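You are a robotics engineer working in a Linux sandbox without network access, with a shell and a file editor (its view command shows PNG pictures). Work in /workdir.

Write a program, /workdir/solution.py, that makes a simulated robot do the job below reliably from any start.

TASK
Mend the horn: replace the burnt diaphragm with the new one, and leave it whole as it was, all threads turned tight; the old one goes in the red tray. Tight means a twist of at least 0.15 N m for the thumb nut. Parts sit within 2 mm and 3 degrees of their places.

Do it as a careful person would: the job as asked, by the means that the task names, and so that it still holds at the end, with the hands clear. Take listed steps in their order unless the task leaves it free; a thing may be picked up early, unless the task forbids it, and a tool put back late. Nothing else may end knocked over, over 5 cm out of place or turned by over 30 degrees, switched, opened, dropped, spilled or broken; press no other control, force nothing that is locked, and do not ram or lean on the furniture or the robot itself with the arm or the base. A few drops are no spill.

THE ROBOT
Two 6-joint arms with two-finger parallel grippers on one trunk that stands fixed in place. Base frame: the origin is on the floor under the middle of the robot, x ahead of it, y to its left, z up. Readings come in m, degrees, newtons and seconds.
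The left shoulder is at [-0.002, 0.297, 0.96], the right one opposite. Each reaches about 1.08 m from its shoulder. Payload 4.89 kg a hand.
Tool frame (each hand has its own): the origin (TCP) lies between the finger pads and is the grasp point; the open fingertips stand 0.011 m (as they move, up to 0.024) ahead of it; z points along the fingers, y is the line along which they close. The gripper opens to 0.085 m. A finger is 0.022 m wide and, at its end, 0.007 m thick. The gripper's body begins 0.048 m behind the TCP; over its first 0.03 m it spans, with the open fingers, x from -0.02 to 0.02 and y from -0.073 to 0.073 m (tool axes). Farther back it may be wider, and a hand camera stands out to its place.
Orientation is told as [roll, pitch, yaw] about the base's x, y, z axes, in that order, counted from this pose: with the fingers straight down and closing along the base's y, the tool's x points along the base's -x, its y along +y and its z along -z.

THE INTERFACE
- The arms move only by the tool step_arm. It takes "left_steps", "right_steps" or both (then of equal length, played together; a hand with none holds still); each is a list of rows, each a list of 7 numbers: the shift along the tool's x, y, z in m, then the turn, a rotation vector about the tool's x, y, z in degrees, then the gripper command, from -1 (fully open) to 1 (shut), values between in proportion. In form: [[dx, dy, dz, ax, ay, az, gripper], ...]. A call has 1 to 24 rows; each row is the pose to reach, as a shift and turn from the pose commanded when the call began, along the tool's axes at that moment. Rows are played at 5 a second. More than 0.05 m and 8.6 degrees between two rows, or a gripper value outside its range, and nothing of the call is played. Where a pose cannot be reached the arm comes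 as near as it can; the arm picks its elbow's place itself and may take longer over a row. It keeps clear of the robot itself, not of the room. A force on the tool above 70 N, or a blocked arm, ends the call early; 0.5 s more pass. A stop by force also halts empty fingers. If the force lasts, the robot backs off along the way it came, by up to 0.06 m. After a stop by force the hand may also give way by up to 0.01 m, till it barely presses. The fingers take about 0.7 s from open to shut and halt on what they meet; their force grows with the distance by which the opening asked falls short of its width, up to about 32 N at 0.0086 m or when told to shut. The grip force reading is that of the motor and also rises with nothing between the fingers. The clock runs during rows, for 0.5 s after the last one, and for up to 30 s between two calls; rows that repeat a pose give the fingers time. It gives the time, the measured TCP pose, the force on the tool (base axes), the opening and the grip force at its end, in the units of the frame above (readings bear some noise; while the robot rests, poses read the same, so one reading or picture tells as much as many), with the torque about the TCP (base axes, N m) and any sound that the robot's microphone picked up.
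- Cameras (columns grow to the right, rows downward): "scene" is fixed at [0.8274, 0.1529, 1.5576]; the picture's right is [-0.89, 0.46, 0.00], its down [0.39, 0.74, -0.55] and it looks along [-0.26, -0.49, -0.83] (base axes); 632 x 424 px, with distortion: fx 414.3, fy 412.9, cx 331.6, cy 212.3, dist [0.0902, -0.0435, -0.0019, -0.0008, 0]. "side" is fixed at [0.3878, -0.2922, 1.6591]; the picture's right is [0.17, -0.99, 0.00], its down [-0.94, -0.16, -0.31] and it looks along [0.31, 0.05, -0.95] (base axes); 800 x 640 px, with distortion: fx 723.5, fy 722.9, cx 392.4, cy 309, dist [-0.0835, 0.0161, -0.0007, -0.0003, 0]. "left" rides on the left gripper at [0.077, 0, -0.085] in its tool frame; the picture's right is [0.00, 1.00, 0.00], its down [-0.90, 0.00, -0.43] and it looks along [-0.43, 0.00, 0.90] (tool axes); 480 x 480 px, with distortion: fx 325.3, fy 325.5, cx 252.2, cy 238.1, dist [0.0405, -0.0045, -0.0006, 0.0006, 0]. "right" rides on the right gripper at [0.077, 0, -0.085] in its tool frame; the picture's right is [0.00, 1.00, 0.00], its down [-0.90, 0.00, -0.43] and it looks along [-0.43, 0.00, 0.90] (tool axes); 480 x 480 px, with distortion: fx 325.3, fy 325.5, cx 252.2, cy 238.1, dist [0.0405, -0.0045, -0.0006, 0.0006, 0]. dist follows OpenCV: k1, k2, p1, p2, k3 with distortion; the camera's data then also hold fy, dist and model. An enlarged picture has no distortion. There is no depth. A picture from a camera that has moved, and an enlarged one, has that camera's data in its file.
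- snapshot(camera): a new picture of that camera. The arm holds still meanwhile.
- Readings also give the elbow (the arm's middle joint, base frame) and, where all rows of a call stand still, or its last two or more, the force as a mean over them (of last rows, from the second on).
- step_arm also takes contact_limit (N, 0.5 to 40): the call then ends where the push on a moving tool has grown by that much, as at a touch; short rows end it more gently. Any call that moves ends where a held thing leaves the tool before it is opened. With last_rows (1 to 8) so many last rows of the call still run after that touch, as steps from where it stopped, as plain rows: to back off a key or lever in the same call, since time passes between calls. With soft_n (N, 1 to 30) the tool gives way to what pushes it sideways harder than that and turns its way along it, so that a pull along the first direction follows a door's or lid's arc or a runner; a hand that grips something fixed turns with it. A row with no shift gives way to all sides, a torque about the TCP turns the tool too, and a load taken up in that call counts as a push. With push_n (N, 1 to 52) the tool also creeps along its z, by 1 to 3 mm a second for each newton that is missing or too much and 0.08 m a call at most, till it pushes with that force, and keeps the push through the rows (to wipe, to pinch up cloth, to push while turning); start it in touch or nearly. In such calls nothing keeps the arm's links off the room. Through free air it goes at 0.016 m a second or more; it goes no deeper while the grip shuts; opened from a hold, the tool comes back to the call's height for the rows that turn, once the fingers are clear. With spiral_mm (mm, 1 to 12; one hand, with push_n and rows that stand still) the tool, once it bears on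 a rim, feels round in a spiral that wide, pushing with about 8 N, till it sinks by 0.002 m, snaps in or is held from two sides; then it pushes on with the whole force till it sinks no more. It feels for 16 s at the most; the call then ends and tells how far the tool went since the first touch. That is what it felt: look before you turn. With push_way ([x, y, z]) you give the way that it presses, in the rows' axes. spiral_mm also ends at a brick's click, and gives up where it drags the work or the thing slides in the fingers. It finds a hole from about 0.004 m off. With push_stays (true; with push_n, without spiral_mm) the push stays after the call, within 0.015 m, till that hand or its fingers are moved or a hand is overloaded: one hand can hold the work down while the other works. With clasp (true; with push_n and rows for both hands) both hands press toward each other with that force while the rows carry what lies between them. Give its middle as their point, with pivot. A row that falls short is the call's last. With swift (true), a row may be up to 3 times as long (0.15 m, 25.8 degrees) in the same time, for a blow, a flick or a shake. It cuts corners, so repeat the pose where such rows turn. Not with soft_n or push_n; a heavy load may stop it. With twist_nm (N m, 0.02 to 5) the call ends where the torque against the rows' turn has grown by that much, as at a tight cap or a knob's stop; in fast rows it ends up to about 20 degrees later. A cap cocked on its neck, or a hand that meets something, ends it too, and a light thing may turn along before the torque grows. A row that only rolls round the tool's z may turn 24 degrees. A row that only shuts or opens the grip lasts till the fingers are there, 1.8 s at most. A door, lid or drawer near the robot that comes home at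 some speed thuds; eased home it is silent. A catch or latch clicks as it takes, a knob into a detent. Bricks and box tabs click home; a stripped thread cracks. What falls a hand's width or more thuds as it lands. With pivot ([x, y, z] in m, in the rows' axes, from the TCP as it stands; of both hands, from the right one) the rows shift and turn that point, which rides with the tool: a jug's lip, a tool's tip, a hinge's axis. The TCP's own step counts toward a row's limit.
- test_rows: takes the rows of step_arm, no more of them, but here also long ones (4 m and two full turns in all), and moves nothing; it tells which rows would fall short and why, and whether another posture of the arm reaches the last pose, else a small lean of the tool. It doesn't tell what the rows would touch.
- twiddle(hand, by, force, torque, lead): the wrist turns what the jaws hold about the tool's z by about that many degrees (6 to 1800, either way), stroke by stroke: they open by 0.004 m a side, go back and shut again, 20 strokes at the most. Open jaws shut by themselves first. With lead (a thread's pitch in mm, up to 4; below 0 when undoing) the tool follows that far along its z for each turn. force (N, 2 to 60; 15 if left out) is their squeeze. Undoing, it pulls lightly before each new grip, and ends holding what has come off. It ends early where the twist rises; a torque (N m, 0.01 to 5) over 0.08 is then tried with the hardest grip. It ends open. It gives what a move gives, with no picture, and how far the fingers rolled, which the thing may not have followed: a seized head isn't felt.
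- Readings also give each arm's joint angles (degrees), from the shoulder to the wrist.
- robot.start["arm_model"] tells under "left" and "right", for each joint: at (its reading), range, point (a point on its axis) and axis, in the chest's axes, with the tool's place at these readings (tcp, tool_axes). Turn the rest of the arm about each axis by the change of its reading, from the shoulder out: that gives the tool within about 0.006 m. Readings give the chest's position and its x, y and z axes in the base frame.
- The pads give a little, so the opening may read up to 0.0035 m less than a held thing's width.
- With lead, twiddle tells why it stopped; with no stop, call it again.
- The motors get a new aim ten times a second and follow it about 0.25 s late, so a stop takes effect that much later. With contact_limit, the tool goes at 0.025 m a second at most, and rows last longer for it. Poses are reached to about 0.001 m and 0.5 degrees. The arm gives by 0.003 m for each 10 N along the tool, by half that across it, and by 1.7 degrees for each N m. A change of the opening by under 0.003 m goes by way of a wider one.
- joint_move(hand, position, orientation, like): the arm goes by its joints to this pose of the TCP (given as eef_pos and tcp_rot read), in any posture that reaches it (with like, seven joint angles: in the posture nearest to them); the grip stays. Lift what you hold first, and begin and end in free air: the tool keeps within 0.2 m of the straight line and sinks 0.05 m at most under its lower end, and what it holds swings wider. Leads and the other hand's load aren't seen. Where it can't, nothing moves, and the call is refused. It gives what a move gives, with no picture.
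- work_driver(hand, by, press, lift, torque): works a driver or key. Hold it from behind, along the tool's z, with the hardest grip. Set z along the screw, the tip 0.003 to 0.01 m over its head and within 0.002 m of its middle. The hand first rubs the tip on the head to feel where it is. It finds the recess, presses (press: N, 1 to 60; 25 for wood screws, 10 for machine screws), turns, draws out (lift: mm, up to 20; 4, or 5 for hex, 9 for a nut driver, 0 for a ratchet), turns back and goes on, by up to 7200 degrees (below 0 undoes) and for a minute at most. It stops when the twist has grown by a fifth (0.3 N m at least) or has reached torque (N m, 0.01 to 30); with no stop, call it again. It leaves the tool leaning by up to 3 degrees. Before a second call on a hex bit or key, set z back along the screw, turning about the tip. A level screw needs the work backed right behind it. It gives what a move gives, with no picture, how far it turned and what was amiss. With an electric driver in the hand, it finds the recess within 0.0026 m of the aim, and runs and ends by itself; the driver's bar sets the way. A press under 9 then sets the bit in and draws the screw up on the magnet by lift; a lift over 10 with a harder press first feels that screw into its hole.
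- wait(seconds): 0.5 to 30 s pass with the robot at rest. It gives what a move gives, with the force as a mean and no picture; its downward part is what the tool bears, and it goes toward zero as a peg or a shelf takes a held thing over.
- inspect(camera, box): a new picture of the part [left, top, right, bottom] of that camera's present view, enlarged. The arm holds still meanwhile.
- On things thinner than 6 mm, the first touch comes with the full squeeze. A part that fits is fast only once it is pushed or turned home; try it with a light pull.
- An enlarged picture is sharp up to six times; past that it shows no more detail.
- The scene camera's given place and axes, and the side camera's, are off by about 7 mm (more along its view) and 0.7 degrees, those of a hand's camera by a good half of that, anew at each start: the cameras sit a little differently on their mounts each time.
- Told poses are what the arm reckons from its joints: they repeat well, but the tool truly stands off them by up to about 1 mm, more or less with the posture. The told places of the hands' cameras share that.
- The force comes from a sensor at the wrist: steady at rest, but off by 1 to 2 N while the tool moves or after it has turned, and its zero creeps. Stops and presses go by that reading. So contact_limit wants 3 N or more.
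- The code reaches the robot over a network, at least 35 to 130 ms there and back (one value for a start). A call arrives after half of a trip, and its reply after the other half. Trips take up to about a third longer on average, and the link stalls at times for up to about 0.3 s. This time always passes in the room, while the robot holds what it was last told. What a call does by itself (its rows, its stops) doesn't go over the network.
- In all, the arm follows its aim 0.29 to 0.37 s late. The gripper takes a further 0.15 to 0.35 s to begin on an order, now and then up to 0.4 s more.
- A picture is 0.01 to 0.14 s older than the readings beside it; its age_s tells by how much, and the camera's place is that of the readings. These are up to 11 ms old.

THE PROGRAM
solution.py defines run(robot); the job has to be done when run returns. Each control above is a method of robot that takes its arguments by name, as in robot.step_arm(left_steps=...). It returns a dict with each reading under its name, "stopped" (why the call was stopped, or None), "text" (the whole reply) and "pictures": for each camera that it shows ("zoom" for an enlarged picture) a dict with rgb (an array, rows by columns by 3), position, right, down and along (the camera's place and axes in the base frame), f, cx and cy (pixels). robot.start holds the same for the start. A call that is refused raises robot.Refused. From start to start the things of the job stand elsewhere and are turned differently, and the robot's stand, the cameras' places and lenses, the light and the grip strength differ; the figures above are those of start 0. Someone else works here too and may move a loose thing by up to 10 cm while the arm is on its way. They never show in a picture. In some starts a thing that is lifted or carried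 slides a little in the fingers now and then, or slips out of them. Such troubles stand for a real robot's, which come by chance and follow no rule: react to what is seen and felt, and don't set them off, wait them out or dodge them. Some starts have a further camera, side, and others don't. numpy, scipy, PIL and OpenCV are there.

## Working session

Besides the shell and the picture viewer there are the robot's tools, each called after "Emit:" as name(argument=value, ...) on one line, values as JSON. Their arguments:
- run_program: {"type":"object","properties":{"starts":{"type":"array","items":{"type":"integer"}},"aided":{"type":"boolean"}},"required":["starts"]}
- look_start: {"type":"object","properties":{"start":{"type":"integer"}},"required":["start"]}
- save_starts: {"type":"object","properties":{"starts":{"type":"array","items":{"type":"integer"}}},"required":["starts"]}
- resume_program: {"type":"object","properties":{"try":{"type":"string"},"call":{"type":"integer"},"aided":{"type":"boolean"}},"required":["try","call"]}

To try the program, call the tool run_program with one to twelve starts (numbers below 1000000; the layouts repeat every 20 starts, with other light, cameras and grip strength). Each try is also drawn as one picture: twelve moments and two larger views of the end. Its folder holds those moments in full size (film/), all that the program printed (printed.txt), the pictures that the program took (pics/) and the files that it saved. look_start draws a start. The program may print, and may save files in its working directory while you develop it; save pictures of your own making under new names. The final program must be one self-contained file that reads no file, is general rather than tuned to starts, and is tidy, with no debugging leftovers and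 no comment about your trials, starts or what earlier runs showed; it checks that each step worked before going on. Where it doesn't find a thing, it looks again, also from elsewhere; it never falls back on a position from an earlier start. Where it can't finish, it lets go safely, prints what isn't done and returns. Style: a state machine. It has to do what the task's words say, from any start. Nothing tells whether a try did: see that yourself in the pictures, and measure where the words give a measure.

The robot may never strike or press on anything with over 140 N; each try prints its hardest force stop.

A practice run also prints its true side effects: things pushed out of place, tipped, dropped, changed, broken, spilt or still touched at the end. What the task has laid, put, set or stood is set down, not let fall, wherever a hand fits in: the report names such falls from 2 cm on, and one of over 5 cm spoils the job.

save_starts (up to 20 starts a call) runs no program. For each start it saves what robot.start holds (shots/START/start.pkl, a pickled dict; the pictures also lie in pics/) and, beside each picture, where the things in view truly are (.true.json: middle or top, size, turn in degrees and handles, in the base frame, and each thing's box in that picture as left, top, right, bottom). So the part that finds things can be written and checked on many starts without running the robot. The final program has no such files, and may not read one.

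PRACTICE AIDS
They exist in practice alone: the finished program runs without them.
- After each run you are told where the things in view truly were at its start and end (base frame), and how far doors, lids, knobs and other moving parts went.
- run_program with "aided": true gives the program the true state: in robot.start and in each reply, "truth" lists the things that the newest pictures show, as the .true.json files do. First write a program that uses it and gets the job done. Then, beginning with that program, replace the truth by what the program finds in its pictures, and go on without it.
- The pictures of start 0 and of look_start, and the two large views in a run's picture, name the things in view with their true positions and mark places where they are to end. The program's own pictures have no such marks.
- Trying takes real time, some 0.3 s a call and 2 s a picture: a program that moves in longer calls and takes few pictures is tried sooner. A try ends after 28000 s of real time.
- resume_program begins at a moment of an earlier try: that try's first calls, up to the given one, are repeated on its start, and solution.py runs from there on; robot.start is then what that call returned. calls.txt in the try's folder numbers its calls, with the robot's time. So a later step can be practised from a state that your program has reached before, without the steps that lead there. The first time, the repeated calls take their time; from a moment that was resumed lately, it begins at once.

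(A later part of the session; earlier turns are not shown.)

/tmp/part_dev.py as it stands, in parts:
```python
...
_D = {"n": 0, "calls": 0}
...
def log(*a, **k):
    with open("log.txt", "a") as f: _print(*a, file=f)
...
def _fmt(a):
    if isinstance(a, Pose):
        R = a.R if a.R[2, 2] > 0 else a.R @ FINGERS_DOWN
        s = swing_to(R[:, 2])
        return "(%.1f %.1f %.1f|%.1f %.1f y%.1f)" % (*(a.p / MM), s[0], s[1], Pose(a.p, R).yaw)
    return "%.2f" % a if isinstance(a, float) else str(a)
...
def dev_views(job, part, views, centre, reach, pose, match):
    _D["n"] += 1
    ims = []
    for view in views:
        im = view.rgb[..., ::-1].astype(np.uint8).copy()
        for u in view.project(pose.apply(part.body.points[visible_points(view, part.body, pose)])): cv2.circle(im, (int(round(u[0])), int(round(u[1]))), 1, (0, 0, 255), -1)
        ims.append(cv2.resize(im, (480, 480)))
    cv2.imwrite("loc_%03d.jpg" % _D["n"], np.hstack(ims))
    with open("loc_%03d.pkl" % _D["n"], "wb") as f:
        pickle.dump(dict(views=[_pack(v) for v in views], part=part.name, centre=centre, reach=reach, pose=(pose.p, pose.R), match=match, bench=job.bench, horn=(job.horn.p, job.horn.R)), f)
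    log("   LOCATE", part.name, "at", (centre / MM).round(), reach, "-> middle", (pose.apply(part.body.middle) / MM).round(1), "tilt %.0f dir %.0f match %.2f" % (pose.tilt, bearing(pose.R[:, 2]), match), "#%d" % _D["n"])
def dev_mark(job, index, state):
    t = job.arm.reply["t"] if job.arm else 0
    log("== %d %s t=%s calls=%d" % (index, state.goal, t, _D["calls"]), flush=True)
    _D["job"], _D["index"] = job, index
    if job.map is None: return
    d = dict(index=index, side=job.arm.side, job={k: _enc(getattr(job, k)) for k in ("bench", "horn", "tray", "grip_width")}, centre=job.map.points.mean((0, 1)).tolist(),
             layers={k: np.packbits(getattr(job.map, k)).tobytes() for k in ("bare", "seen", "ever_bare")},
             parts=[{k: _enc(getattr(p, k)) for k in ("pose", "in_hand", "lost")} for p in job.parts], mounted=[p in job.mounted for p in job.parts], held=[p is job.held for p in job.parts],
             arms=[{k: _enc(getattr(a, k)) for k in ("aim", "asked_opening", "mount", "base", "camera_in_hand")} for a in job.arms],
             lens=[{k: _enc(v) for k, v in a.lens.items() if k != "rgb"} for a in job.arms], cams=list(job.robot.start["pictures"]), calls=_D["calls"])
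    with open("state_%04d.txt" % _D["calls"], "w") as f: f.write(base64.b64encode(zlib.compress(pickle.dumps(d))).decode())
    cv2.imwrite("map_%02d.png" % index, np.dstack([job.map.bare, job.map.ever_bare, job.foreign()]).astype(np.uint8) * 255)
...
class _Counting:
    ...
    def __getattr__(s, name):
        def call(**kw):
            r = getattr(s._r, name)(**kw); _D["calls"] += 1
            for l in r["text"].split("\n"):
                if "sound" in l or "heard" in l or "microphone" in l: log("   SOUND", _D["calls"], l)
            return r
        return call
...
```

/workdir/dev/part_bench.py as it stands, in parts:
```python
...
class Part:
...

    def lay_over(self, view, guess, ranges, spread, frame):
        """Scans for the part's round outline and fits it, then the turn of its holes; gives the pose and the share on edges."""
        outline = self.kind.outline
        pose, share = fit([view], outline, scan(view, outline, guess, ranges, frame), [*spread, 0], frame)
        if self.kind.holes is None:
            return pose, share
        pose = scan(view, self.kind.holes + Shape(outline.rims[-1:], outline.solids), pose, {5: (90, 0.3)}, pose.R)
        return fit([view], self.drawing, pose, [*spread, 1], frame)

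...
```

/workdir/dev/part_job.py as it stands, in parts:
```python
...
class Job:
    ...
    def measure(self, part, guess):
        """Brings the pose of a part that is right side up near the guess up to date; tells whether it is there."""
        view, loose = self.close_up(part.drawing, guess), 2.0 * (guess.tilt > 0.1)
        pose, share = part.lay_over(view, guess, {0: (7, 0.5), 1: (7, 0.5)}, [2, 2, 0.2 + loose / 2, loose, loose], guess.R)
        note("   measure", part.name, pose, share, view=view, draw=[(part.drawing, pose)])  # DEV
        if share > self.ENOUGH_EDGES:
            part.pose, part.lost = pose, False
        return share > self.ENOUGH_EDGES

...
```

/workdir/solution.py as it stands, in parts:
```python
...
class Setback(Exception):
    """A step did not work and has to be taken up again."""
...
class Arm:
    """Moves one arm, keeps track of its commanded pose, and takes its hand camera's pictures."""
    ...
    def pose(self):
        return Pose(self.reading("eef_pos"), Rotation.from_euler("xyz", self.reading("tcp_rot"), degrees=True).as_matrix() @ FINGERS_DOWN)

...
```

View /workdir/pics/m.png

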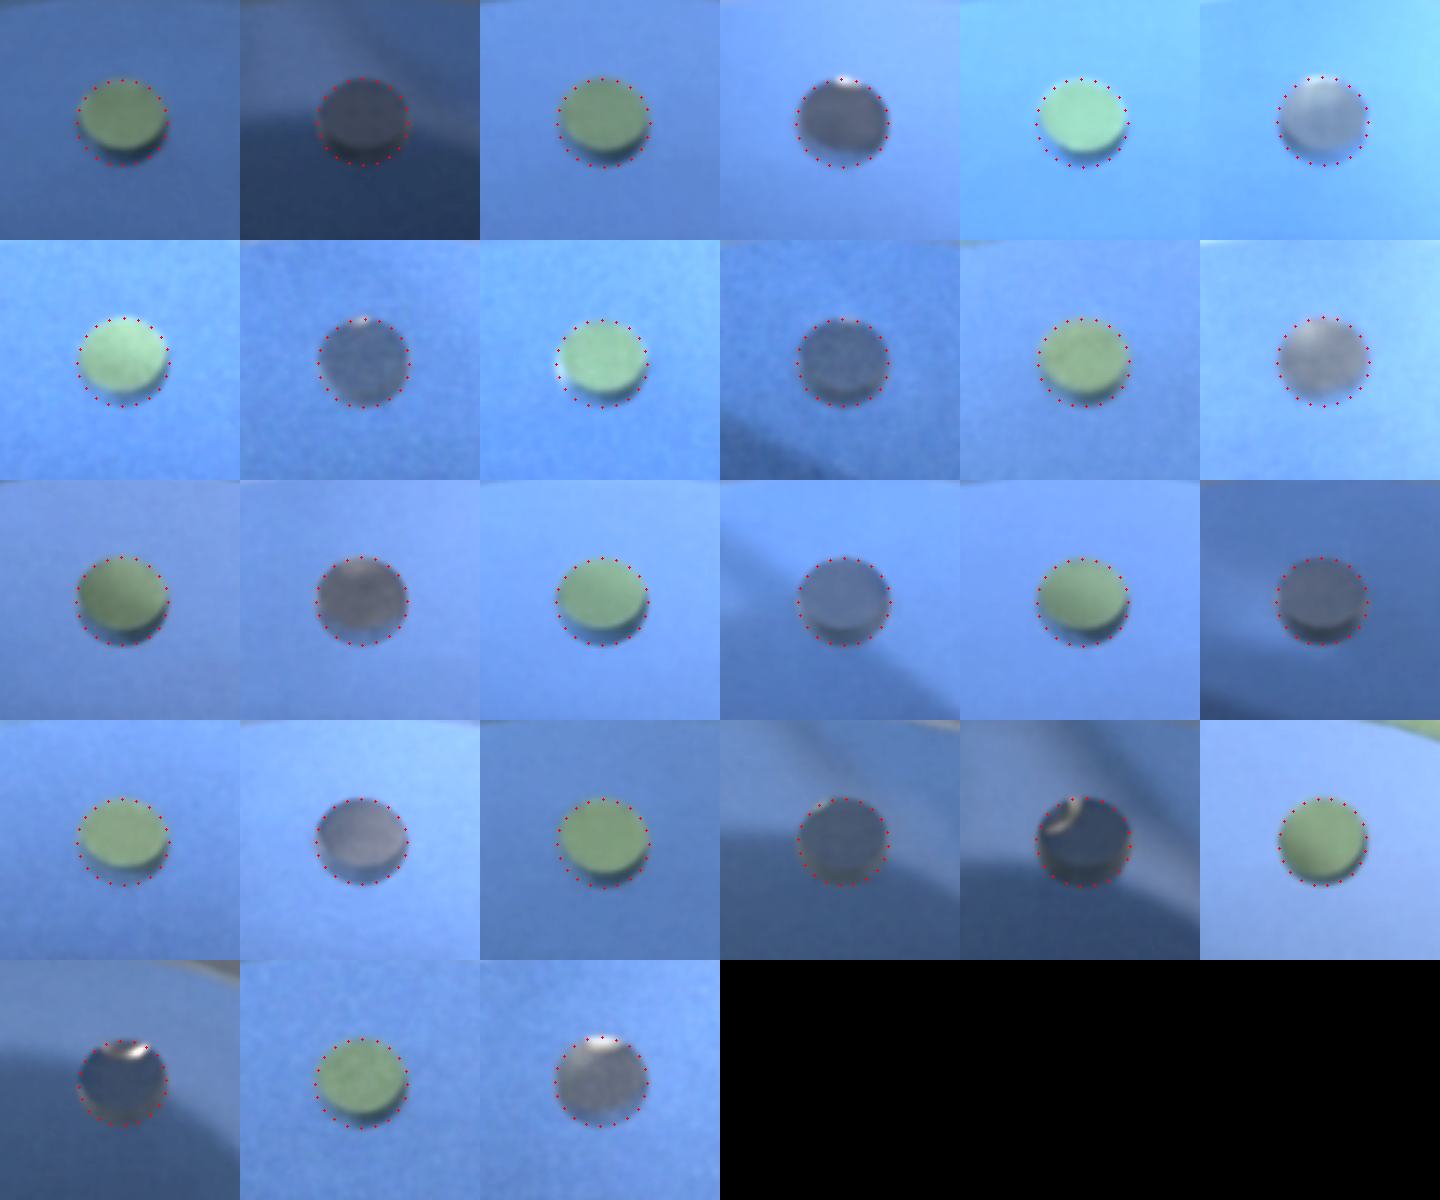

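```bash
cd /workdir; python3 - <<'EOF'
p='dev/part_bench.py'; s=open(p).read()
s=s.replace("def lay_over(self, view, guess, ranges, spread, frame):","def lay_over(self, view, guess, ranges, spread, frame, turn_reach=20):")
s=s.replace("pose, {5: (90, 0.3)}, pose.R)","pose, {5: (turn_reach, 0.3)}, pose.R)")
open(p,'w').write(s)
p='dev/part_job.py'; s=open(p).read()
s=s.replace("[2, 2, 0.2 + loose / 2, loose, loose], guess.R)","[2, 2, 0.2 + loose / 2, loose, loose], guess.R, 90)")
open(p,'w').write(s)
p='dev/part_dev.py'; s=open(p).read()
s=s.replace('''            r = getattr(s._r, name)(**kw); _D["calls"] += 1
''','''            r = getattr(s._r, name)(**kw); _D["calls"] += 1
            t = r.get("truth")
            if t: _D["truth"] = t["things"] if isinstance(t, dict) else t
''')
s=s.replace('''def dev_mark(job''','''def dev_truth(part):
    return [(t.get("centre"), t.get("tilt"), t.get("yaw")) for t in _D.get("truth", []) if t["name"] in part.name]
def dev_mark(job''')
s=s.replace('''match=match, bench=job.bench''','''match=match, truth=dev_truth(part), bench=job.bench''')
s=s.replace('''match), "#%d" % _D["n"])''','''match), "#%d" % _D["n"], "TRUE", dev_truth(part))''')
open(p,'w').write(s)
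EOF
cat > dev/chaos.py <<'EOF'

import random, time
CHAOS = dict(seed=1, p=0.45, most=5)
def experiment(job, states, index):
    rng = random.Random(int(abs(job.arms[0].base).sum() * 1e6) + int(job.robot.start["pictures"]["right"]["rgb"].sum()) + CHAOS["seed"])
    plain = Arm.send
    C = dict(held=None, left=None, drops=0)
    def send(self, poses, openings=None, **limits):
        if job.held is not C["held"]:
            C["held"], C["left"] = job.held, None
            if job.held and C["drops"] < CHAOS["most"] and rng.random() < CHAOS["p"]:
                C["left"] = rng.uniform(0, 26)
        if job.held and C["left"] is not None and self.asked_opening == 0 and not limits and not openings:
            if C["left"] < len(poses):
                k = min(int(C["left"]), 20); C["left"] = None; C["drops"] += 1
                log("   CHAOS drop of", job.held.name, "at", _fmt(poses[k]))
                plain(self, (poses + poses[-1:] * 4)[:k + 4], [0.0] * k + [job.grip_width + 0.016] * 4)
                plain(self, [self.aim] * 4, [0.0] * 4)
                raise Setback("CHAOS")
            C["left"] -= len(poses)
        return plain(self, poses, openings, **limits)
    Arm.send = send
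    return job, states, index
EOF
dev/build.sh; cat dev/chaos.py >> solution.py; python3 -m py_compile solution.py
```

```text
1845 solution.py
```

Emit:
run_program(starts=[20,21,22,23,24,25,27,29,34,35], aided=true)

```text
start 20: the program ran to its end; ended at 850 s after 434 calls; force stops 0; side effects: none; picture: runs/019_start20/film.png
truly, at the start (base frame, m): horn driver middle [0.688, -0.218, 0.76], turned -73.0 degrees; new diaphragm middle [0.744, -0.06, 0.729], turned 29.0 degrees; back cover middle [0.688, -0.218, 0.794], turned -73.0 degrees; thumb nut middle [0.676, -0.178, 0.803], turned -73.0 degrees; thumb nut middle [0.7, -0.258, 0.803], turned -73.0 degrees; tray top [0.658, -0.492, 0.724], turned -64.0 degrees; electric cross screwdriver middle [0.717, 0.214, 0.879], turned 0.0 degrees; red tray middle [0.658, -0.492, 0.732], turned -64.0 degrees; way bar (green end pushed in: it drives in; red: o middle [0.717, 0.209, 0.828], slid to 0.005 (shut -0.005, open 0.005); cross screwdriver middle [0.801, 0.215, 0.821], turned 0.0 degrees; electric cross screwdriver shaft middle [0.717, 0.215, 0.775], turned to 0.0 degrees (shut 0.0, open 360.0); tool block middle [0.76, 0.215, 0.755], turned 0.0 degrees; woofer screw middle [0.575, 0.309, 0.742], turned -90.0 degrees; dome tweeter middle [0.658, 0.312, 0.734], turned -90.0 degrees
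truly, at the end (base frame, m): horn driver middle [0.688, -0.218, 0.76], turned -73.0 degrees; new diaphragm middle [0.688, -0.218, 0.787], turned -62.0 degrees; back cover middle [0.687, -0.218, 0.794], turned -73.0 degrees; thumb nut middle [0.676, -0.178, 0.803], turned -94.0 degrees; thumb nut middle [0.7, -0.258, 0.803], turned -36.0 degrees; burnt diaphragm middle [0.658, -0.493, 0.733], turned -78.0 degrees; tray top [0.658, -0.492, 0.724], turned -64.0 degrees; leaflet middle [0.964, -0.227, 0.853], turned -100.0 degrees; red tray middle [0.658, -0.492, 0.732], turned -64.0 degrees
truly, parts that move: way bar (green end pushed in: it drives in; red: o slides from -5 (shut) to 5 (open) mm: 5 at the start, 5 to 5 on the way, 5 at the end; electric cross screwdriver shaft turns from 0 (shut) to 360 (open) degrees: 0 at the start, 0 to 0 on the way, 0 at the end
While trying to set the first nut aside: CHAOS
While trying to set the cover aside: CHAOS
While trying to set the cover aside: CHAOS
While trying to put the burnt diaphragm in the tray: CHAOS
While trying to put the burnt diaphragm in the tray: CHAOS
The horn is mended.

start 21: the program ran to its end; ended at 1025 s after 509 calls; force stops 0; side effects: none; picture: runs/019_start21/film.png
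truly, at the start (base frame, m): horn driver middle [0.82, -0.279, 0.76], turned -109.0 degrees; new diaphragm middle [0.685, -0.032, 0.729], turned -143.0 degrees; back cover middle [0.82, -0.279, 0.794], turned -109.0 degrees; thumb nut middle [0.833, -0.239, 0.803], turned -109.0 degrees; thumb nut middle [0.806, -0.319, 0.803], turned -109.0 degrees; tray top [0.855, -0.476, 0.724], turned -77.0 degrees; electric cross screwdriver middle [0.767, 0.214, 0.879], turned 0.0 degrees; way bar (green end pushed in: it drives in; red: o middle [0.767, 0.209, 0.828], slid to 0.005 (shut -0.005, open 0.005); electric cross screwdriver shaft middle [0.767, 0.215, 0.775], turned to 0.0 degrees (shut 0.0, open 360.0); cross screwdriver middle [0.851, 0.215, 0.821], turned 0.0 degrees; woofer screw middle [0.625, 0.309, 0.742], turned -90.0 degrees; tool block middle [0.81, 0.215, 0.755], turned 0.0 degrees; woofer screw middle [0.625, 0.343, 0.742], turned -90.0 degrees; dome tweeter middle [0.708, 0.312, 0.734], turned -90.0 degrees; screw block middle [0.625, 0.36, 0.73], turned -90.0 degrees; woofer screw middle [0.625, 0.377, 0.742], turned -90.0 degrees
truly, at the end (base frame, m): horn driver middle [0.82, -0.279, 0.76], turned -109.0 degrees; new diaphragm middle [0.82, -0.279, 0.787], turned -89.0 degrees; back cover middle [0.82, -0.279, 0.794], turned 71.0 degrees; thumb nut middle [0.834, -0.239, 0.803], turned -6.0 degrees; thumb nut middle [0.806, -0.319, 0.803], turned 40.0 degrees; burnt diaphragm middle [0.855, -0.476, 0.733], turned 167.0 degrees; tray top [0.855, -0.476, 0.724], turned -77.0 degrees; leaflet middle [1.057, -0.258, 0.853], turned -88.0 degrees; red tray middle [0.855, -0.476, 0.732], turned -77.0 degrees
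truly, parts that move: way bar (green end pushed in: it drives in; red: o slides from -5 (shut) to 5 (open) mm: 5 at the start, 5 to 5 on the way, 5 at the end; electric cross screwdriver shaft turns from 0 (shut) to 360 (open) degrees: 0 at the start, 0 to 0 on the way, 0 at the end
While trying to set the first nut aside: CHAOS
While trying to seat the cover: CHAOS
While trying to seat the cover: CHAOS
While trying to start the second nut: CHAOS
While trying to start the second nut: the fingers met something beside the thumb nut 2
While trying to start the second nut: the fingers met something beside the thumb nut 2
While trying to start the second nut: CHAOS
The horn is mended.

start 22: the program ran to its end; ended at 545 s after 273 calls; force stops 0; side effects: none; picture: runs/019_start22/film.png
truly, at the start (base frame, m): horn driver middle [0.626, 0.324, 0.76], turned -93.0 degrees; new diaphragm middle [0.884, 0.356, 0.729], turned -54.0 degrees; back cover middle [0.626, 0.324, 0.794], turned -93.0 degrees; thumb nut middle [0.628, 0.366, 0.803], turned -93.0 degrees; thumb nut middle [0.624, 0.282, 0.803], turned -93.0 degrees; tray top [0.832, 0.22, 0.724], turned -28.0 degrees; electric cross screwdriver middle [0.391, 0.694, 0.879], turned 45.0 degrees; way bar (green end pushed in: it drives in; red: o middle [0.394, 0.69, 0.828], slid to 0.005 (shut -0.005, open 0.005); cross screwdriver middle [0.45, 0.754, 0.821], turned 45.0 degrees; electric cross screwdriver shaft middle [0.391, 0.694, 0.775], turned to 0.0 degrees (shut 0.0, open 360.0); tool block middle [0.421, 0.725, 0.755], turned 45.0 degrees; dome tweeter middle [0.28, 0.721, 0.734], turned -45.0 degrees; screw block middle [0.187, 0.697, 0.73], turned -45.0 degrees
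truly, at the end (base frame, m): horn driver middle [0.626, 0.324, 0.76], turned -93.0 degrees; new diaphragm middle [0.627, 0.323, 0.787], turned -16.0 degrees; back cover middle [0.587, 0.5, 0.731], turned -157.0 degrees; thumb nut middle [0.695, 0.199, 0.736], turned 108.0 degrees; thumb nut middle [0.482, 0.392, 0.736], turned 178.0 degrees; burnt diaphragm middle [0.832, 0.219, 0.733], turned -128.0 degrees; tray top [0.832, 0.22, 0.724], turned -28.0 degrees; electric cross screwdriver middle [0.391, 0.694, 0.879], turned 45.0 degrees; sanding disc middle [0.605, -0.662, 0.94], turned to 0.0 degrees (shut 0.0, open 360.0); leaflet middle [0.952, 0.507, 0.853], turned -45.0 degrees; cross screwdriver middle [0.45, 0.754, 0.821], turned 45.0 degrees; way bar (green end pushed in: it drives in; red: o middle [0.394, 0.69, 0.828], slid to 0.005 (shut -0.005, open 0.005); sander switch middle [0.548, -0.657, 0.815], turned to -12.0 degrees (shut -12.0, open 12.0); tool block middle [0.421, 0.725, 0.755], turned 45.0 degrees; red tray middle [0.832, 0.22, 0.732], turned -28.0 degrees
truly, parts that move: way bar (green end pushed in: it drives in; red: o slides from -5 (shut) to 5 (open) mm: 5 at the start, 5 to 5 on the way, 5 at the end; electric cross screwdriver shaft turns from 0 (shut) to 360 (open) degrees: 0 at the start, 0 to 0 on the way, 0 at the end; sanding disc turns from 0 (shut) to 360 (open) degrees: 0 at the start, 0 to 0 on the way, 0 at the end; sander switch turns from -12 (shut) to 12 (open) degrees: -12 at the start, -12 to -12 on the way, -12 at the end
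While trying to set the second nut aside: CHAOS
While trying to set the cover aside: CHAOS
While trying to put the burnt diaphragm in the tray: CHAOS
While trying to seat the new diaphragm: CHAOS
While trying to seat the new diaphragm: stopped in row 11 (left hand): the held thing left the tool; the comma
While trying to seat the new diaphragm: CHAOS
While trying to seat the new diaphragm: the hand cannot get at the new diaphragm
While trying to seat the new diaphragm: the hand cannot get at the new diaphragm
While trying to seat the new diaphragm: the hand cannot get at the new diaphragm
Not done: seat the new diaphragm; seat the cover; start the first nut; tighten the first nut; start the second

start 23: the program ran to its end; ended at 578 s after 283 calls; force stops 0; side effects: none; picture: runs/019_start23/film.png
truly, at the start (base frame, m): horn driver middle [0.719, -0.129, 0.76], turned -77.0 degrees; new diaphragm middle [0.806, 0.021, 0.729], turned 49.0 degrees; back cover middle [0.719, -0.129, 0.794], turned -77.0 degrees; thumb nut middle [0.71, -0.088, 0.803], turned -77.0 degrees; thumb nut middle [0.729, -0.17, 0.803], turned -77.0 degrees; tray top [0.704, -0.427, 0.724], turned -75.0 degrees; electric cross screwdriver middle [0.717, 0.264, 0.879], turned 0.0 degrees; red tray middle [0.704, -0.427, 0.732], turned -75.0 degrees; way bar (green end pushed in: it drives in; red: o middle [0.717, 0.259, 0.828], slid to 0.005 (shut -0.005, open 0.005); cross screwdriver middle [0.801, 0.265, 0.821], turned 0.0 degrees; electric cross screwdriver shaft middle [0.717, 0.264, 0.775], turned to 0.0 degrees (shut 0.0, open 360.0); woofer screw middle [0.575, 0.359, 0.742], turned -90.0 degrees; tool block middle [0.76, 0.265, 0.755], turned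 0.0 degrees; woofer screw middle [0.575, 0.393, 0.742], turned -90.0 degrees; dome tweeter middle [0.658, 0.362, 0.734], turned -90.0 degrees
truly, at the end (base frame, m): horn driver middle [0.719, -0.129, 0.76], turned -77.0 degrees; new diaphragm middle [0.72, -0.129, 0.787], turned 132.0 degrees; back cover middle [0.72, -0.129, 0.794], turned 103.0 degrees; thumb nut middle [0.56, -0.125, 0.736], turned 135.0 degrees; thumb nut middle [0.606, 0.01, 0.732], turned 122.0 degrees; burnt diaphragm middle [0.703, -0.428, 0.733], turned 159.0 degrees; tray top [0.704, -0.427, 0.724], turned -75.0 degrees; red tray middle [0.704, -0.427, 0.732], turned -75.0 degrees; leaflet middle [1.021, -0.242, 0.853], turned -80.0 degrees; electric cross screwdriver middle [0.717, 0.264, 0.879], turned 0.0 degrees; woofer screw middle [0.575, 0.427, 0.742], turned -90.0 degrees; woofer screw middle [0.575, 0.393, 0.742], turned -90.0 degrees; woofer screw middle [0.575, 0.359, 0.742], turned -90.0 degrees
truly, parts that move: way bar (green end pushed in: it drives in; red: o slides from -5 (shut) to 5 (open) mm: 5 at the start, 5 to 5 on the way, 5 at the end; electric cross screwdriver shaft turns from 0 (shut) to 360 (open) degrees: 0 at the start, 0 to 0 on the way, 0 at the end
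While trying to set the first nut aside: CHAOS
While trying to set the cover aside: stopped in row 3 (right hand): the held thing left the tool; the commande
While trying to seat the cover: CHAOS
While trying to start the first nut: CHAOS
While trying to start the first nut: CHAOS
While trying to start the first nut: stopped in row 1 (right hand): the held thing left the tool; the commande
While trying to start the first nut: the thumb nut 1 has left the fingers
While trying to start the first nut: the thumb nut 1 has left the fingers
While trying to start the first nut: the thumb nut 1 has left the fingers
While withdrawing: the thumb nut 1 has left the fingers
Not done: start the first nut; tighten the first nut; start the second nut; tighten the second nut; check the

start 24: the program ran to its end; ended at 792 s after 412 calls; force stops 0; side effects: none; picture: runs/019_start24/film.png
truly, at the start (base frame, m): horn driver middle [0.518, 0.393, 0.76], turned -8.0 degrees; new diaphragm middle [0.571, 0.633, 0.729], turned 100.0 degrees; back cover middle [0.518, 0.393, 0.794], turned -8.0 degrees; thumb nut middle [0.477, 0.399, 0.803], turned -8.0 degrees; thumb nut middle [0.56, 0.387, 0.803], turned -8.0 degrees; tray top [0.694, 0.205, 0.724], turned -55.0 degrees; electric cross screwdriver middle [0.25, 0.694, 0.879], turned 45.0 degrees; cross screwdriver middle [0.308, 0.754, 0.821], turned 45.0 degrees; way bar (green end pushed in: it drives in; red: o middle [0.253, 0.69, 0.828], slid to 0.005 (shut -0.005, open 0.005); electric cross screwdriver shaft middle [0.249, 0.694, 0.775], turned to 0.0 degrees (shut 0.0, open 360.0); tool block middle [0.279, 0.725, 0.755], turned 45.0 degrees; red tray middle [0.694, 0.205, 0.732],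 turned -55.0 degrees
truly, at the end (base frame, m): horn driver middle [0.518, 0.393, 0.76], turned -8.0 degrees; new diaphragm middle [0.518, 0.393, 0.787], turned 62.0 degrees; back cover middle [0.518, 0.394, 0.794], turned -8.0 degrees; thumb nut middle [0.476, 0.399, 0.803], turned -30.0 degrees; thumb nut middle [0.559, 0.387, 0.803], turned -145.0 degrees; burnt diaphragm middle [0.694, 0.205, 0.733], turned -17.0 degrees; tray top [0.695, 0.205, 0.724], turned -55.0 degrees; sanding disc middle [0.464, -0.662, 0.94], turned to 0.0 degrees (shut 0.0, open 360.0); rough maple brace middle [0.509, -0.41, 0.765], turned -127.0 degrees; red tray middle [0.695, 0.205, 0.732], turned -55.0 degrees; electric cross screwdriver middle [0.25, 0.694, 0.879], turned 45.0 degrees; disc sander middle [0.421, -0.742, 0.885], turned -135.0 degrees
truly, parts that move: way bar (green end pushed in: it drives in; red: o slides from -5 (shut) to 5 (open) mm: 5 at the start, 5 to 5 on the way, 5 at the end; electric cross screwdriver shaft turns from 0 (shut) to 360 (open) degrees: 0 at the start, 0 to 0 on the way, 0 at the end; sanding disc turns from 0 (shut) to 360 (open) degrees: 0 at the start, 0 to 0 on the way, 0 at the end
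While trying to set the first nut aside: CHAOS
While trying to set the first nut aside: the thumb nut 1 does not come free
While trying to set the cover aside: CHAOS
While trying to start the first nut: CHAOS
While trying to start the first nut: the thumb nut 1 does not come free
The horn is mended.

start 25: the program ran to its end; ended at 645 s after 331 calls; force stops 0; side effects: none; picture: runs/019_start25/film.png
truly, at the start (base frame, m): horn driver middle [0.635, -0.188, 0.76], turned -77.0 degrees; new diaphragm middle [0.858, -0.059, 0.729], turned 66.0 degrees; back cover middle [0.635, -0.188, 0.794], turned -77.0 degrees; thumb nut middle [0.626, -0.147, 0.803], turned -77.0 degrees; thumb nut middle [0.644, -0.229, 0.803], turned -77.0 degrees; tray top [0.797, -0.442, 0.724], turned -63.0 degrees; electric cross screwdriver middle [0.717, 0.264, 0.879], turned 0.0 degrees; way bar (green end pushed in: it drives in; red: o middle [0.717, 0.259, 0.828], slid to 0.005 (shut -0.005, open 0.005); cross screwdriver middle [0.801, 0.265, 0.821], turned 0.0 degrees; electric cross screwdriver shaft middle [0.717, 0.265, 0.775], turned to 0.0 degrees (shut 0.0, open 360.0); red tray middle [0.797, -0.442, 0.732], turned -63.0 degrees; tool block middle [0.76, 0.265, 0.755], turned 0.0 degrees; woofer screw middle [0.575, 0.359, 0.742], turned -90.0 degrees; dome tweeter middle [0.658, 0.362, 0.734], turned -90.0 degrees; woofer screw middle [0.575, 0.393, 0.742], turned -90.0 degrees
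truly, at the end (base frame, m): horn driver middle [0.635, -0.188, 0.76], turned -77.0 degrees; new diaphragm middle [0.635, -0.188, 0.787], turned -29.0 degrees; back cover middle [0.635, -0.188, 0.794], turned -78.0 degrees; thumb nut middle [0.625, -0.147, 0.803], turned 29.0 degrees; thumb nut middle [0.644, -0.229, 0.803], turned -63.0 degrees; burnt diaphragm middle [0.796, -0.442, 0.733], turned -11.0 degrees; tray top [0.797, -0.442, 0.724], turned -63.0 degrees; red tray middle [0.797, -0.442, 0.732], turned -63.0 degrees; electric cross screwdriver middle [0.717, 0.264, 0.879], turned 0.0 degrees; woofer screw middle [0.575, 0.393, 0.742], turned -90.0 degrees; woofer screw middle [0.575, 0.359, 0.742], turned -90.0 degrees
truly, parts that move: way bar (green end pushed in: it drives in; red: o slides from -5 (shut) to 5 (open) mm: 5 at the start, 5 to 5 on the way, 5 at the end; electric cross screwdriver shaft turns from 0 (shut) to 360 (open) degrees: 0 at the start, 0 to 0 on the way, 0 at the end
While trying to set the second nut aside: CHAOS
While trying to seat the cover: CHAOS
The horn is mended.

start 27: the program ran to its end; ended at 630 s after 332 calls; force stops 0; side effects: none; picture: runs/019_start27/film.png
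truly, at the start (base frame, m): horn driver middle [0.662, -0.26, 0.76], turned -88.0 degrees; new diaphragm middle [0.607, -0.134, 0.729], turned 169.0 degrees; back cover middle [0.662, -0.26, 0.794], turned -88.0 degrees; thumb nut middle [0.661, -0.218, 0.803], turned -88.0 degrees; thumb nut middle [0.663, -0.302, 0.803], turned -88.0 degrees; tray top [0.7, -0.443, 0.724], turned -67.0 degrees; red tray middle [0.7, -0.443, 0.732], turned -67.0 degrees; electric cross screwdriver middle [0.617, 0.264, 0.879], turned 0.0 degrees; way bar (green end pushed in: it drives in; red: o middle [0.617, 0.259, 0.828], slid to 0.005 (shut -0.005, open 0.005); cross screwdriver middle [0.701, 0.265, 0.821], turned 0.0 degrees; electric cross screwdriver shaft middle [0.617, 0.264, 0.775], turned to 0.0 degrees (shut 0.0, open 360.0); tool block middle [0.66, 0.265, 0.755], turned 0.0 degrees
truly, at the end (base frame, m): horn driver middle [0.662, -0.26, 0.76], turned -88.0 degrees; new diaphragm middle [0.607, -0.134, 0.729], turned 169.0 degrees; back cover middle [0.526, -0.381, 0.731], turned 169.0 degrees; thumb nut middle [0.53, -0.18, 0.736], turned -91.0 degrees; thumb nut middle [0.507, -0.257, 0.736], turned 171.0 degrees; burnt diaphragm middle [0.922, -0.329, 0.732], turned 149.0 degrees; tray top [0.7, -0.446, 0.724], turned -68.0 degrees; electric cross screwdriver middle [0.617, 0.264, 0.879], turned 0.0 degrees; way bar (green end pushed in: it drives in; red: o middle [0.617, 0.259, 0.828], slid to 0.005 (shut -0.005, open 0.005); woofer screw middle [0.475, 0.359, 0.742], turned -90.0 degrees; woofer screw middle [0.475, 0.393, 0.742], turned -90.0 degrees; cross screwdriver middle [0.701, 0.265, 0.821], turned 0.0 degrees; electric cross screwdriver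 shaft middle [0.617, 0.264, 0.775], turned to 0.0 degrees (shut 0.0, open 360.0); woofer screw middle [0.475, 0.427, 0.742], turned -90.0 degrees; dome tweeter middle [0.558, 0.362, 0.734], turned -90.0 degrees; screw block middle [0.475, 0.41, 0.73], turned -90.0 degrees
truly, parts that move: way bar (green end pushed in: it drives in; red: o slides from -5 (shut) to 5 (open) mm: 5 at the start, 5 to 5 on the way, 5 at the end; electric cross screwdriver shaft turns from 0 (shut) to 360 (open) degrees: 0 at the start, 0 to 0 on the way, 0 at the end
While trying to set the second nut aside: CHAOS
While trying to set the second nut aside: the thumb nut 2 does not come free
While trying to set the second nut aside: the thumb nut 2 does not come free
While trying to set the second nut aside: the thumb nut 2 does not come free
While trying to put the burnt diaphragm in the tray: CHAOS
While trying to put the burnt diaphragm in the tray: CHAOS
While trying to put the burnt diaphragm in the tray: CHAOS
While trying to put the burnt diaphragm in the tray: CHAOS
While trying to put the burnt diaphragm in the tray: the hand cannot get at the burnt diaphragm
While trying to put the burnt diaphragm in the tray: the hand cannot get at the burnt diaphragm
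Not done: put the burnt diaphragm in the tray; seat the new diaphragm; seat the cover; start the first nut; ti

start 29: the program ran to its end; ended at 527 s after 287 calls; force stops 0; side effects: hd burnt on the floor; hd burnt was dropped, not set down; picture: runs/019_start29/film.png
truly, at the start (base frame, m): horn driver middle [0.851, 0.171, 0.76], turned -4.0 degrees; new diaphragm middle [0.771, 0.374, 0.729], turned 177.0 degrees; back cover middle [0.851, 0.171, 0.794], turned -4.0 degrees; thumb nut middle [0.809, 0.175, 0.803], turned -4.0 degrees; thumb nut middle [0.893, 0.168, 0.803], turned -4.0 degrees; tray top [0.994, 0.043, 0.724], turned -39.0 degrees; electric cross screwdriver middle [0.532, 0.552, 0.879], turned 45.0 degrees; way bar (green end pushed in: it drives in; red: o middle [0.536, 0.549, 0.828], slid to 0.005 (shut -0.005, open 0.005); electric cross screwdriver shaft middle [0.532, 0.553, 0.775], turned to 0.0 degrees (shut 0.0, open 360.0); cross screwdriver middle [0.591, 0.613, 0.821], turned 45.0 degrees; tool block middle [0.562, 0.583, 0.755], turned 45.0 degrees; dome tweeter middle [0.421, 0.58, 0.734], turned -45.0 degrees; screw block middle [0.329, 0.555, 0.73], turned -45.0 degrees; dome midrange middle [0.368, 0.647, 0.739], turned -45.0 degrees
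truly, at the end (base frame, m): horn driver middle [0.851, 0.171, 0.76], turned -4.0 degrees; new diaphragm middle [0.771, 0.374, 0.729], turned 177.0 degrees; back cover middle [0.712, 0.271, 0.731], turned -2.0 degrees; thumb nut middle [0.699, 0.159, 0.736], turned -155.0 degrees; thumb nut middle [0.778, 0.069, 0.73], turned 114.0 degrees; burnt diaphragm middle [0.401, -1.585, 0.023], turned -137.0 degrees; tray top [0.994, 0.043, 0.724], turned -39.0 degrees; red tray middle [0.994, 0.043, 0.732], turned -39.0 degrees
truly, parts that move: way bar (green end pushed in: it drives in; red: o slides from -5 (shut) to 5 (open) mm: 5 at the start, 5 to 5 on the way, 5 at the end; electric cross screwdriver shaft turns from 0 (shut) to 360 (open) degrees: 0 at the start, 0 to 0 on the way, 0 at the end
While trying to set the first nut aside: CHAOS
While trying to set the first nut aside: CHAOS
While trying to put the burnt diaphragm in the tray: CHAOS
While trying to put the burnt diaphragm in the tray: the red tray was not found
While trying to put the burnt diaphragm in the tray: the red tray was not found
While trying to put the burnt diaphragm in the tray: the red tray was not found
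While trying to put the burnt diaphragm in the tray: stopped in row 8 (left hand): the held thing left the too
While trying to put the burnt diaphragm in the tray: the fingers missed the burnt diaphragm
Not done: put the burnt diaphragm in the tray; seat the new diaphragm; seat the cover; start the first nut; ti

start 34: the program ran to its end; ended at 728 s after 381 calls; force stops 0; side effects: none; picture: runs/019_start34/film.png
truly, at the start (base frame, m): horn driver middle [0.76, -0.156, 0.76], turned -139.0 degrees; new diaphragm middle [0.889, 0.074, 0.729], turned 53.0 degrees; back cover middle [0.76, -0.156, 0.794], turned -139.0 degrees; thumb nut middle [0.792, -0.128, 0.803], turned -139.0 degrees; thumb nut middle [0.729, -0.183, 0.803], turned -139.0 degrees; tray top [0.72, -0.381, 0.724], turned -114.0 degrees; red tray middle [0.72, -0.381, 0.732], turned -114.0 degrees; electric cross screwdriver middle [0.817, 0.264, 0.879], turned 0.0 degrees; way bar (green end pushed in: it drives in; red: o middle [0.817, 0.259, 0.828], slid to 0.005 (shut -0.005, open 0.005); woofer screw middle [0.675, 0.359, 0.742], turned -90.0 degrees; electric cross screwdriver shaft middle [0.817, 0.265, 0.775], turned to 0.0 degrees (shut 0.0, open 360.0); woofer screw middle [0.675, 0.393, 0.742], turned -90.0 degrees; screw block middle [0.675, 0.41, 0.73], turned -90.0 degrees; cross screwdriver middle [0.901, 0.265, 0.821], turned 0.0 degrees; tool block middle [0.86, 0.265, 0.755], turned 0.0 degrees; dome midrange middle [0.768, 0.447, 0.739], turned -90.0 degrees
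truly, at the end (base frame, m): horn driver middle [0.76, -0.156, 0.76], turned -139.0 degrees; new diaphragm middle [0.76, -0.156, 0.787], turned 61.0 degrees; back cover middle [0.761, -0.156, 0.794], turned -139.0 degrees; thumb nut middle [0.792, -0.128, 0.803], turned -163.0 degrees; thumb nut middle [0.729, -0.184, 0.803], turned -84.0 degrees; burnt diaphragm middle [0.719, -0.381, 0.733], turned 165.0 degrees; tray top [0.72, -0.381, 0.724], turned -114.0 degrees; red tray middle [0.72, -0.381, 0.732], turned -114.0 degrees; leaflet middle [1.134, -0.185, 0.853], turned -82.0 degrees
truly, parts that move: way bar (green end pushed in: it drives in; red: o slides from -5 (shut) to 5 (open) mm: 5 at the start, 5 to 5 on the way, 5 at the end; electric cross screwdriver shaft turns from 0 (shut) to 360 (open) degrees: 0 at the start, 0 to 0 on the way, 0 at the end
While trying to undo the second nut: the thumb nut 2 does not come off
While trying to set the cover aside: CHAOS
While trying to start the second nut: CHAOS
The horn is mended.

start 35: the program ran to its end; ended at 130 s after 51 calls; force stops 0; side effects: none; picture: runs/019_start35/film.png
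truly, at the start (base frame, m): horn driver middle [0.565, -0.288, 0.76], turned -115.0 degrees; new diaphragm middle [0.74, -0.15, 0.729], turned -153.0 degrees; back cover middle [0.565, -0.288, 0.794], turned -115.0 degrees; thumb nut middle [0.582, -0.25, 0.803], turned -115.0 degrees; thumb nut middle [0.547, -0.326, 0.803], turned -115.0 degrees; tray top [0.636, -0.503, 0.724], turned -68.0 degrees; red tray middle [0.636, -0.503, 0.732], turned -68.0 degrees; electric cross screwdriver middle [0.667, 0.164, 0.879], turned 0.0 degrees; way bar (green end pushed in: it drives in; red: o middle [0.667, 0.159, 0.828], slid to 0.005 (shut -0.005, open 0.005); cross screwdriver middle [0.751, 0.165, 0.821], turned 0.0 degrees; electric cross screwdriver shaft middle [0.667, 0.165, 0.775], turned to 0.0 degrees (shut 0.0, open 360.0); tool block middle [0.71, 0.165, 0.755], turned 0.0 degrees
truly, at the end (base frame, m): horn driver middle [0.565, -0.288, 0.76], turned -115.0 degrees; new diaphragm middle [0.74, -0.15, 0.729], turned -153.0 degrees; back cover middle [0.565, -0.288, 0.794], turned -115.0 degrees; thumb nut middle [0.583, -0.25, 0.803], turned -115.0 degrees; thumb nut middle [0.473, -0.326, 0.73], turned -77.0 degrees; tray top [0.636, -0.503, 0.724], turned -68.0 degrees; red tray middle [0.636, -0.503, 0.732], turned -68.0 degrees; leaflet middle [0.949, -0.326, 0.853], turned -76.0 degrees
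truly, parts that move: way bar (green end pushed in: it drives in; red: o slides from -5 (shut) to 5 (open) mm: 5 at the start, 5 to 5 on the way, 5 at the end; electric cross screwdriver shaft turns from 0 (shut) to 360 (open) degrees: 0 at the start, 0 to 0 on the way, 0 at the end
While trying to set the first nut aside: stopped in row 2 (right hand): the held thing left the tool; the comm
While trying to set the first nut aside: the thumb nut 1 has left the fingers
While trying to set the first nut aside: the thumb nut 1 has left the fingers
While trying to set the first nut aside: the thumb nut 1 has left the fingers
While trying to set the first nut aside: the thumb nut 1 has left the fingers
While trying to set the first nut aside: the thumb nut 1 has left the fingers
While withdrawing: the thumb nut 1 has left the fingers
Not done: set the first nut aside; undo the second nut; set the second nut aside; lift the cover; set the cove
```

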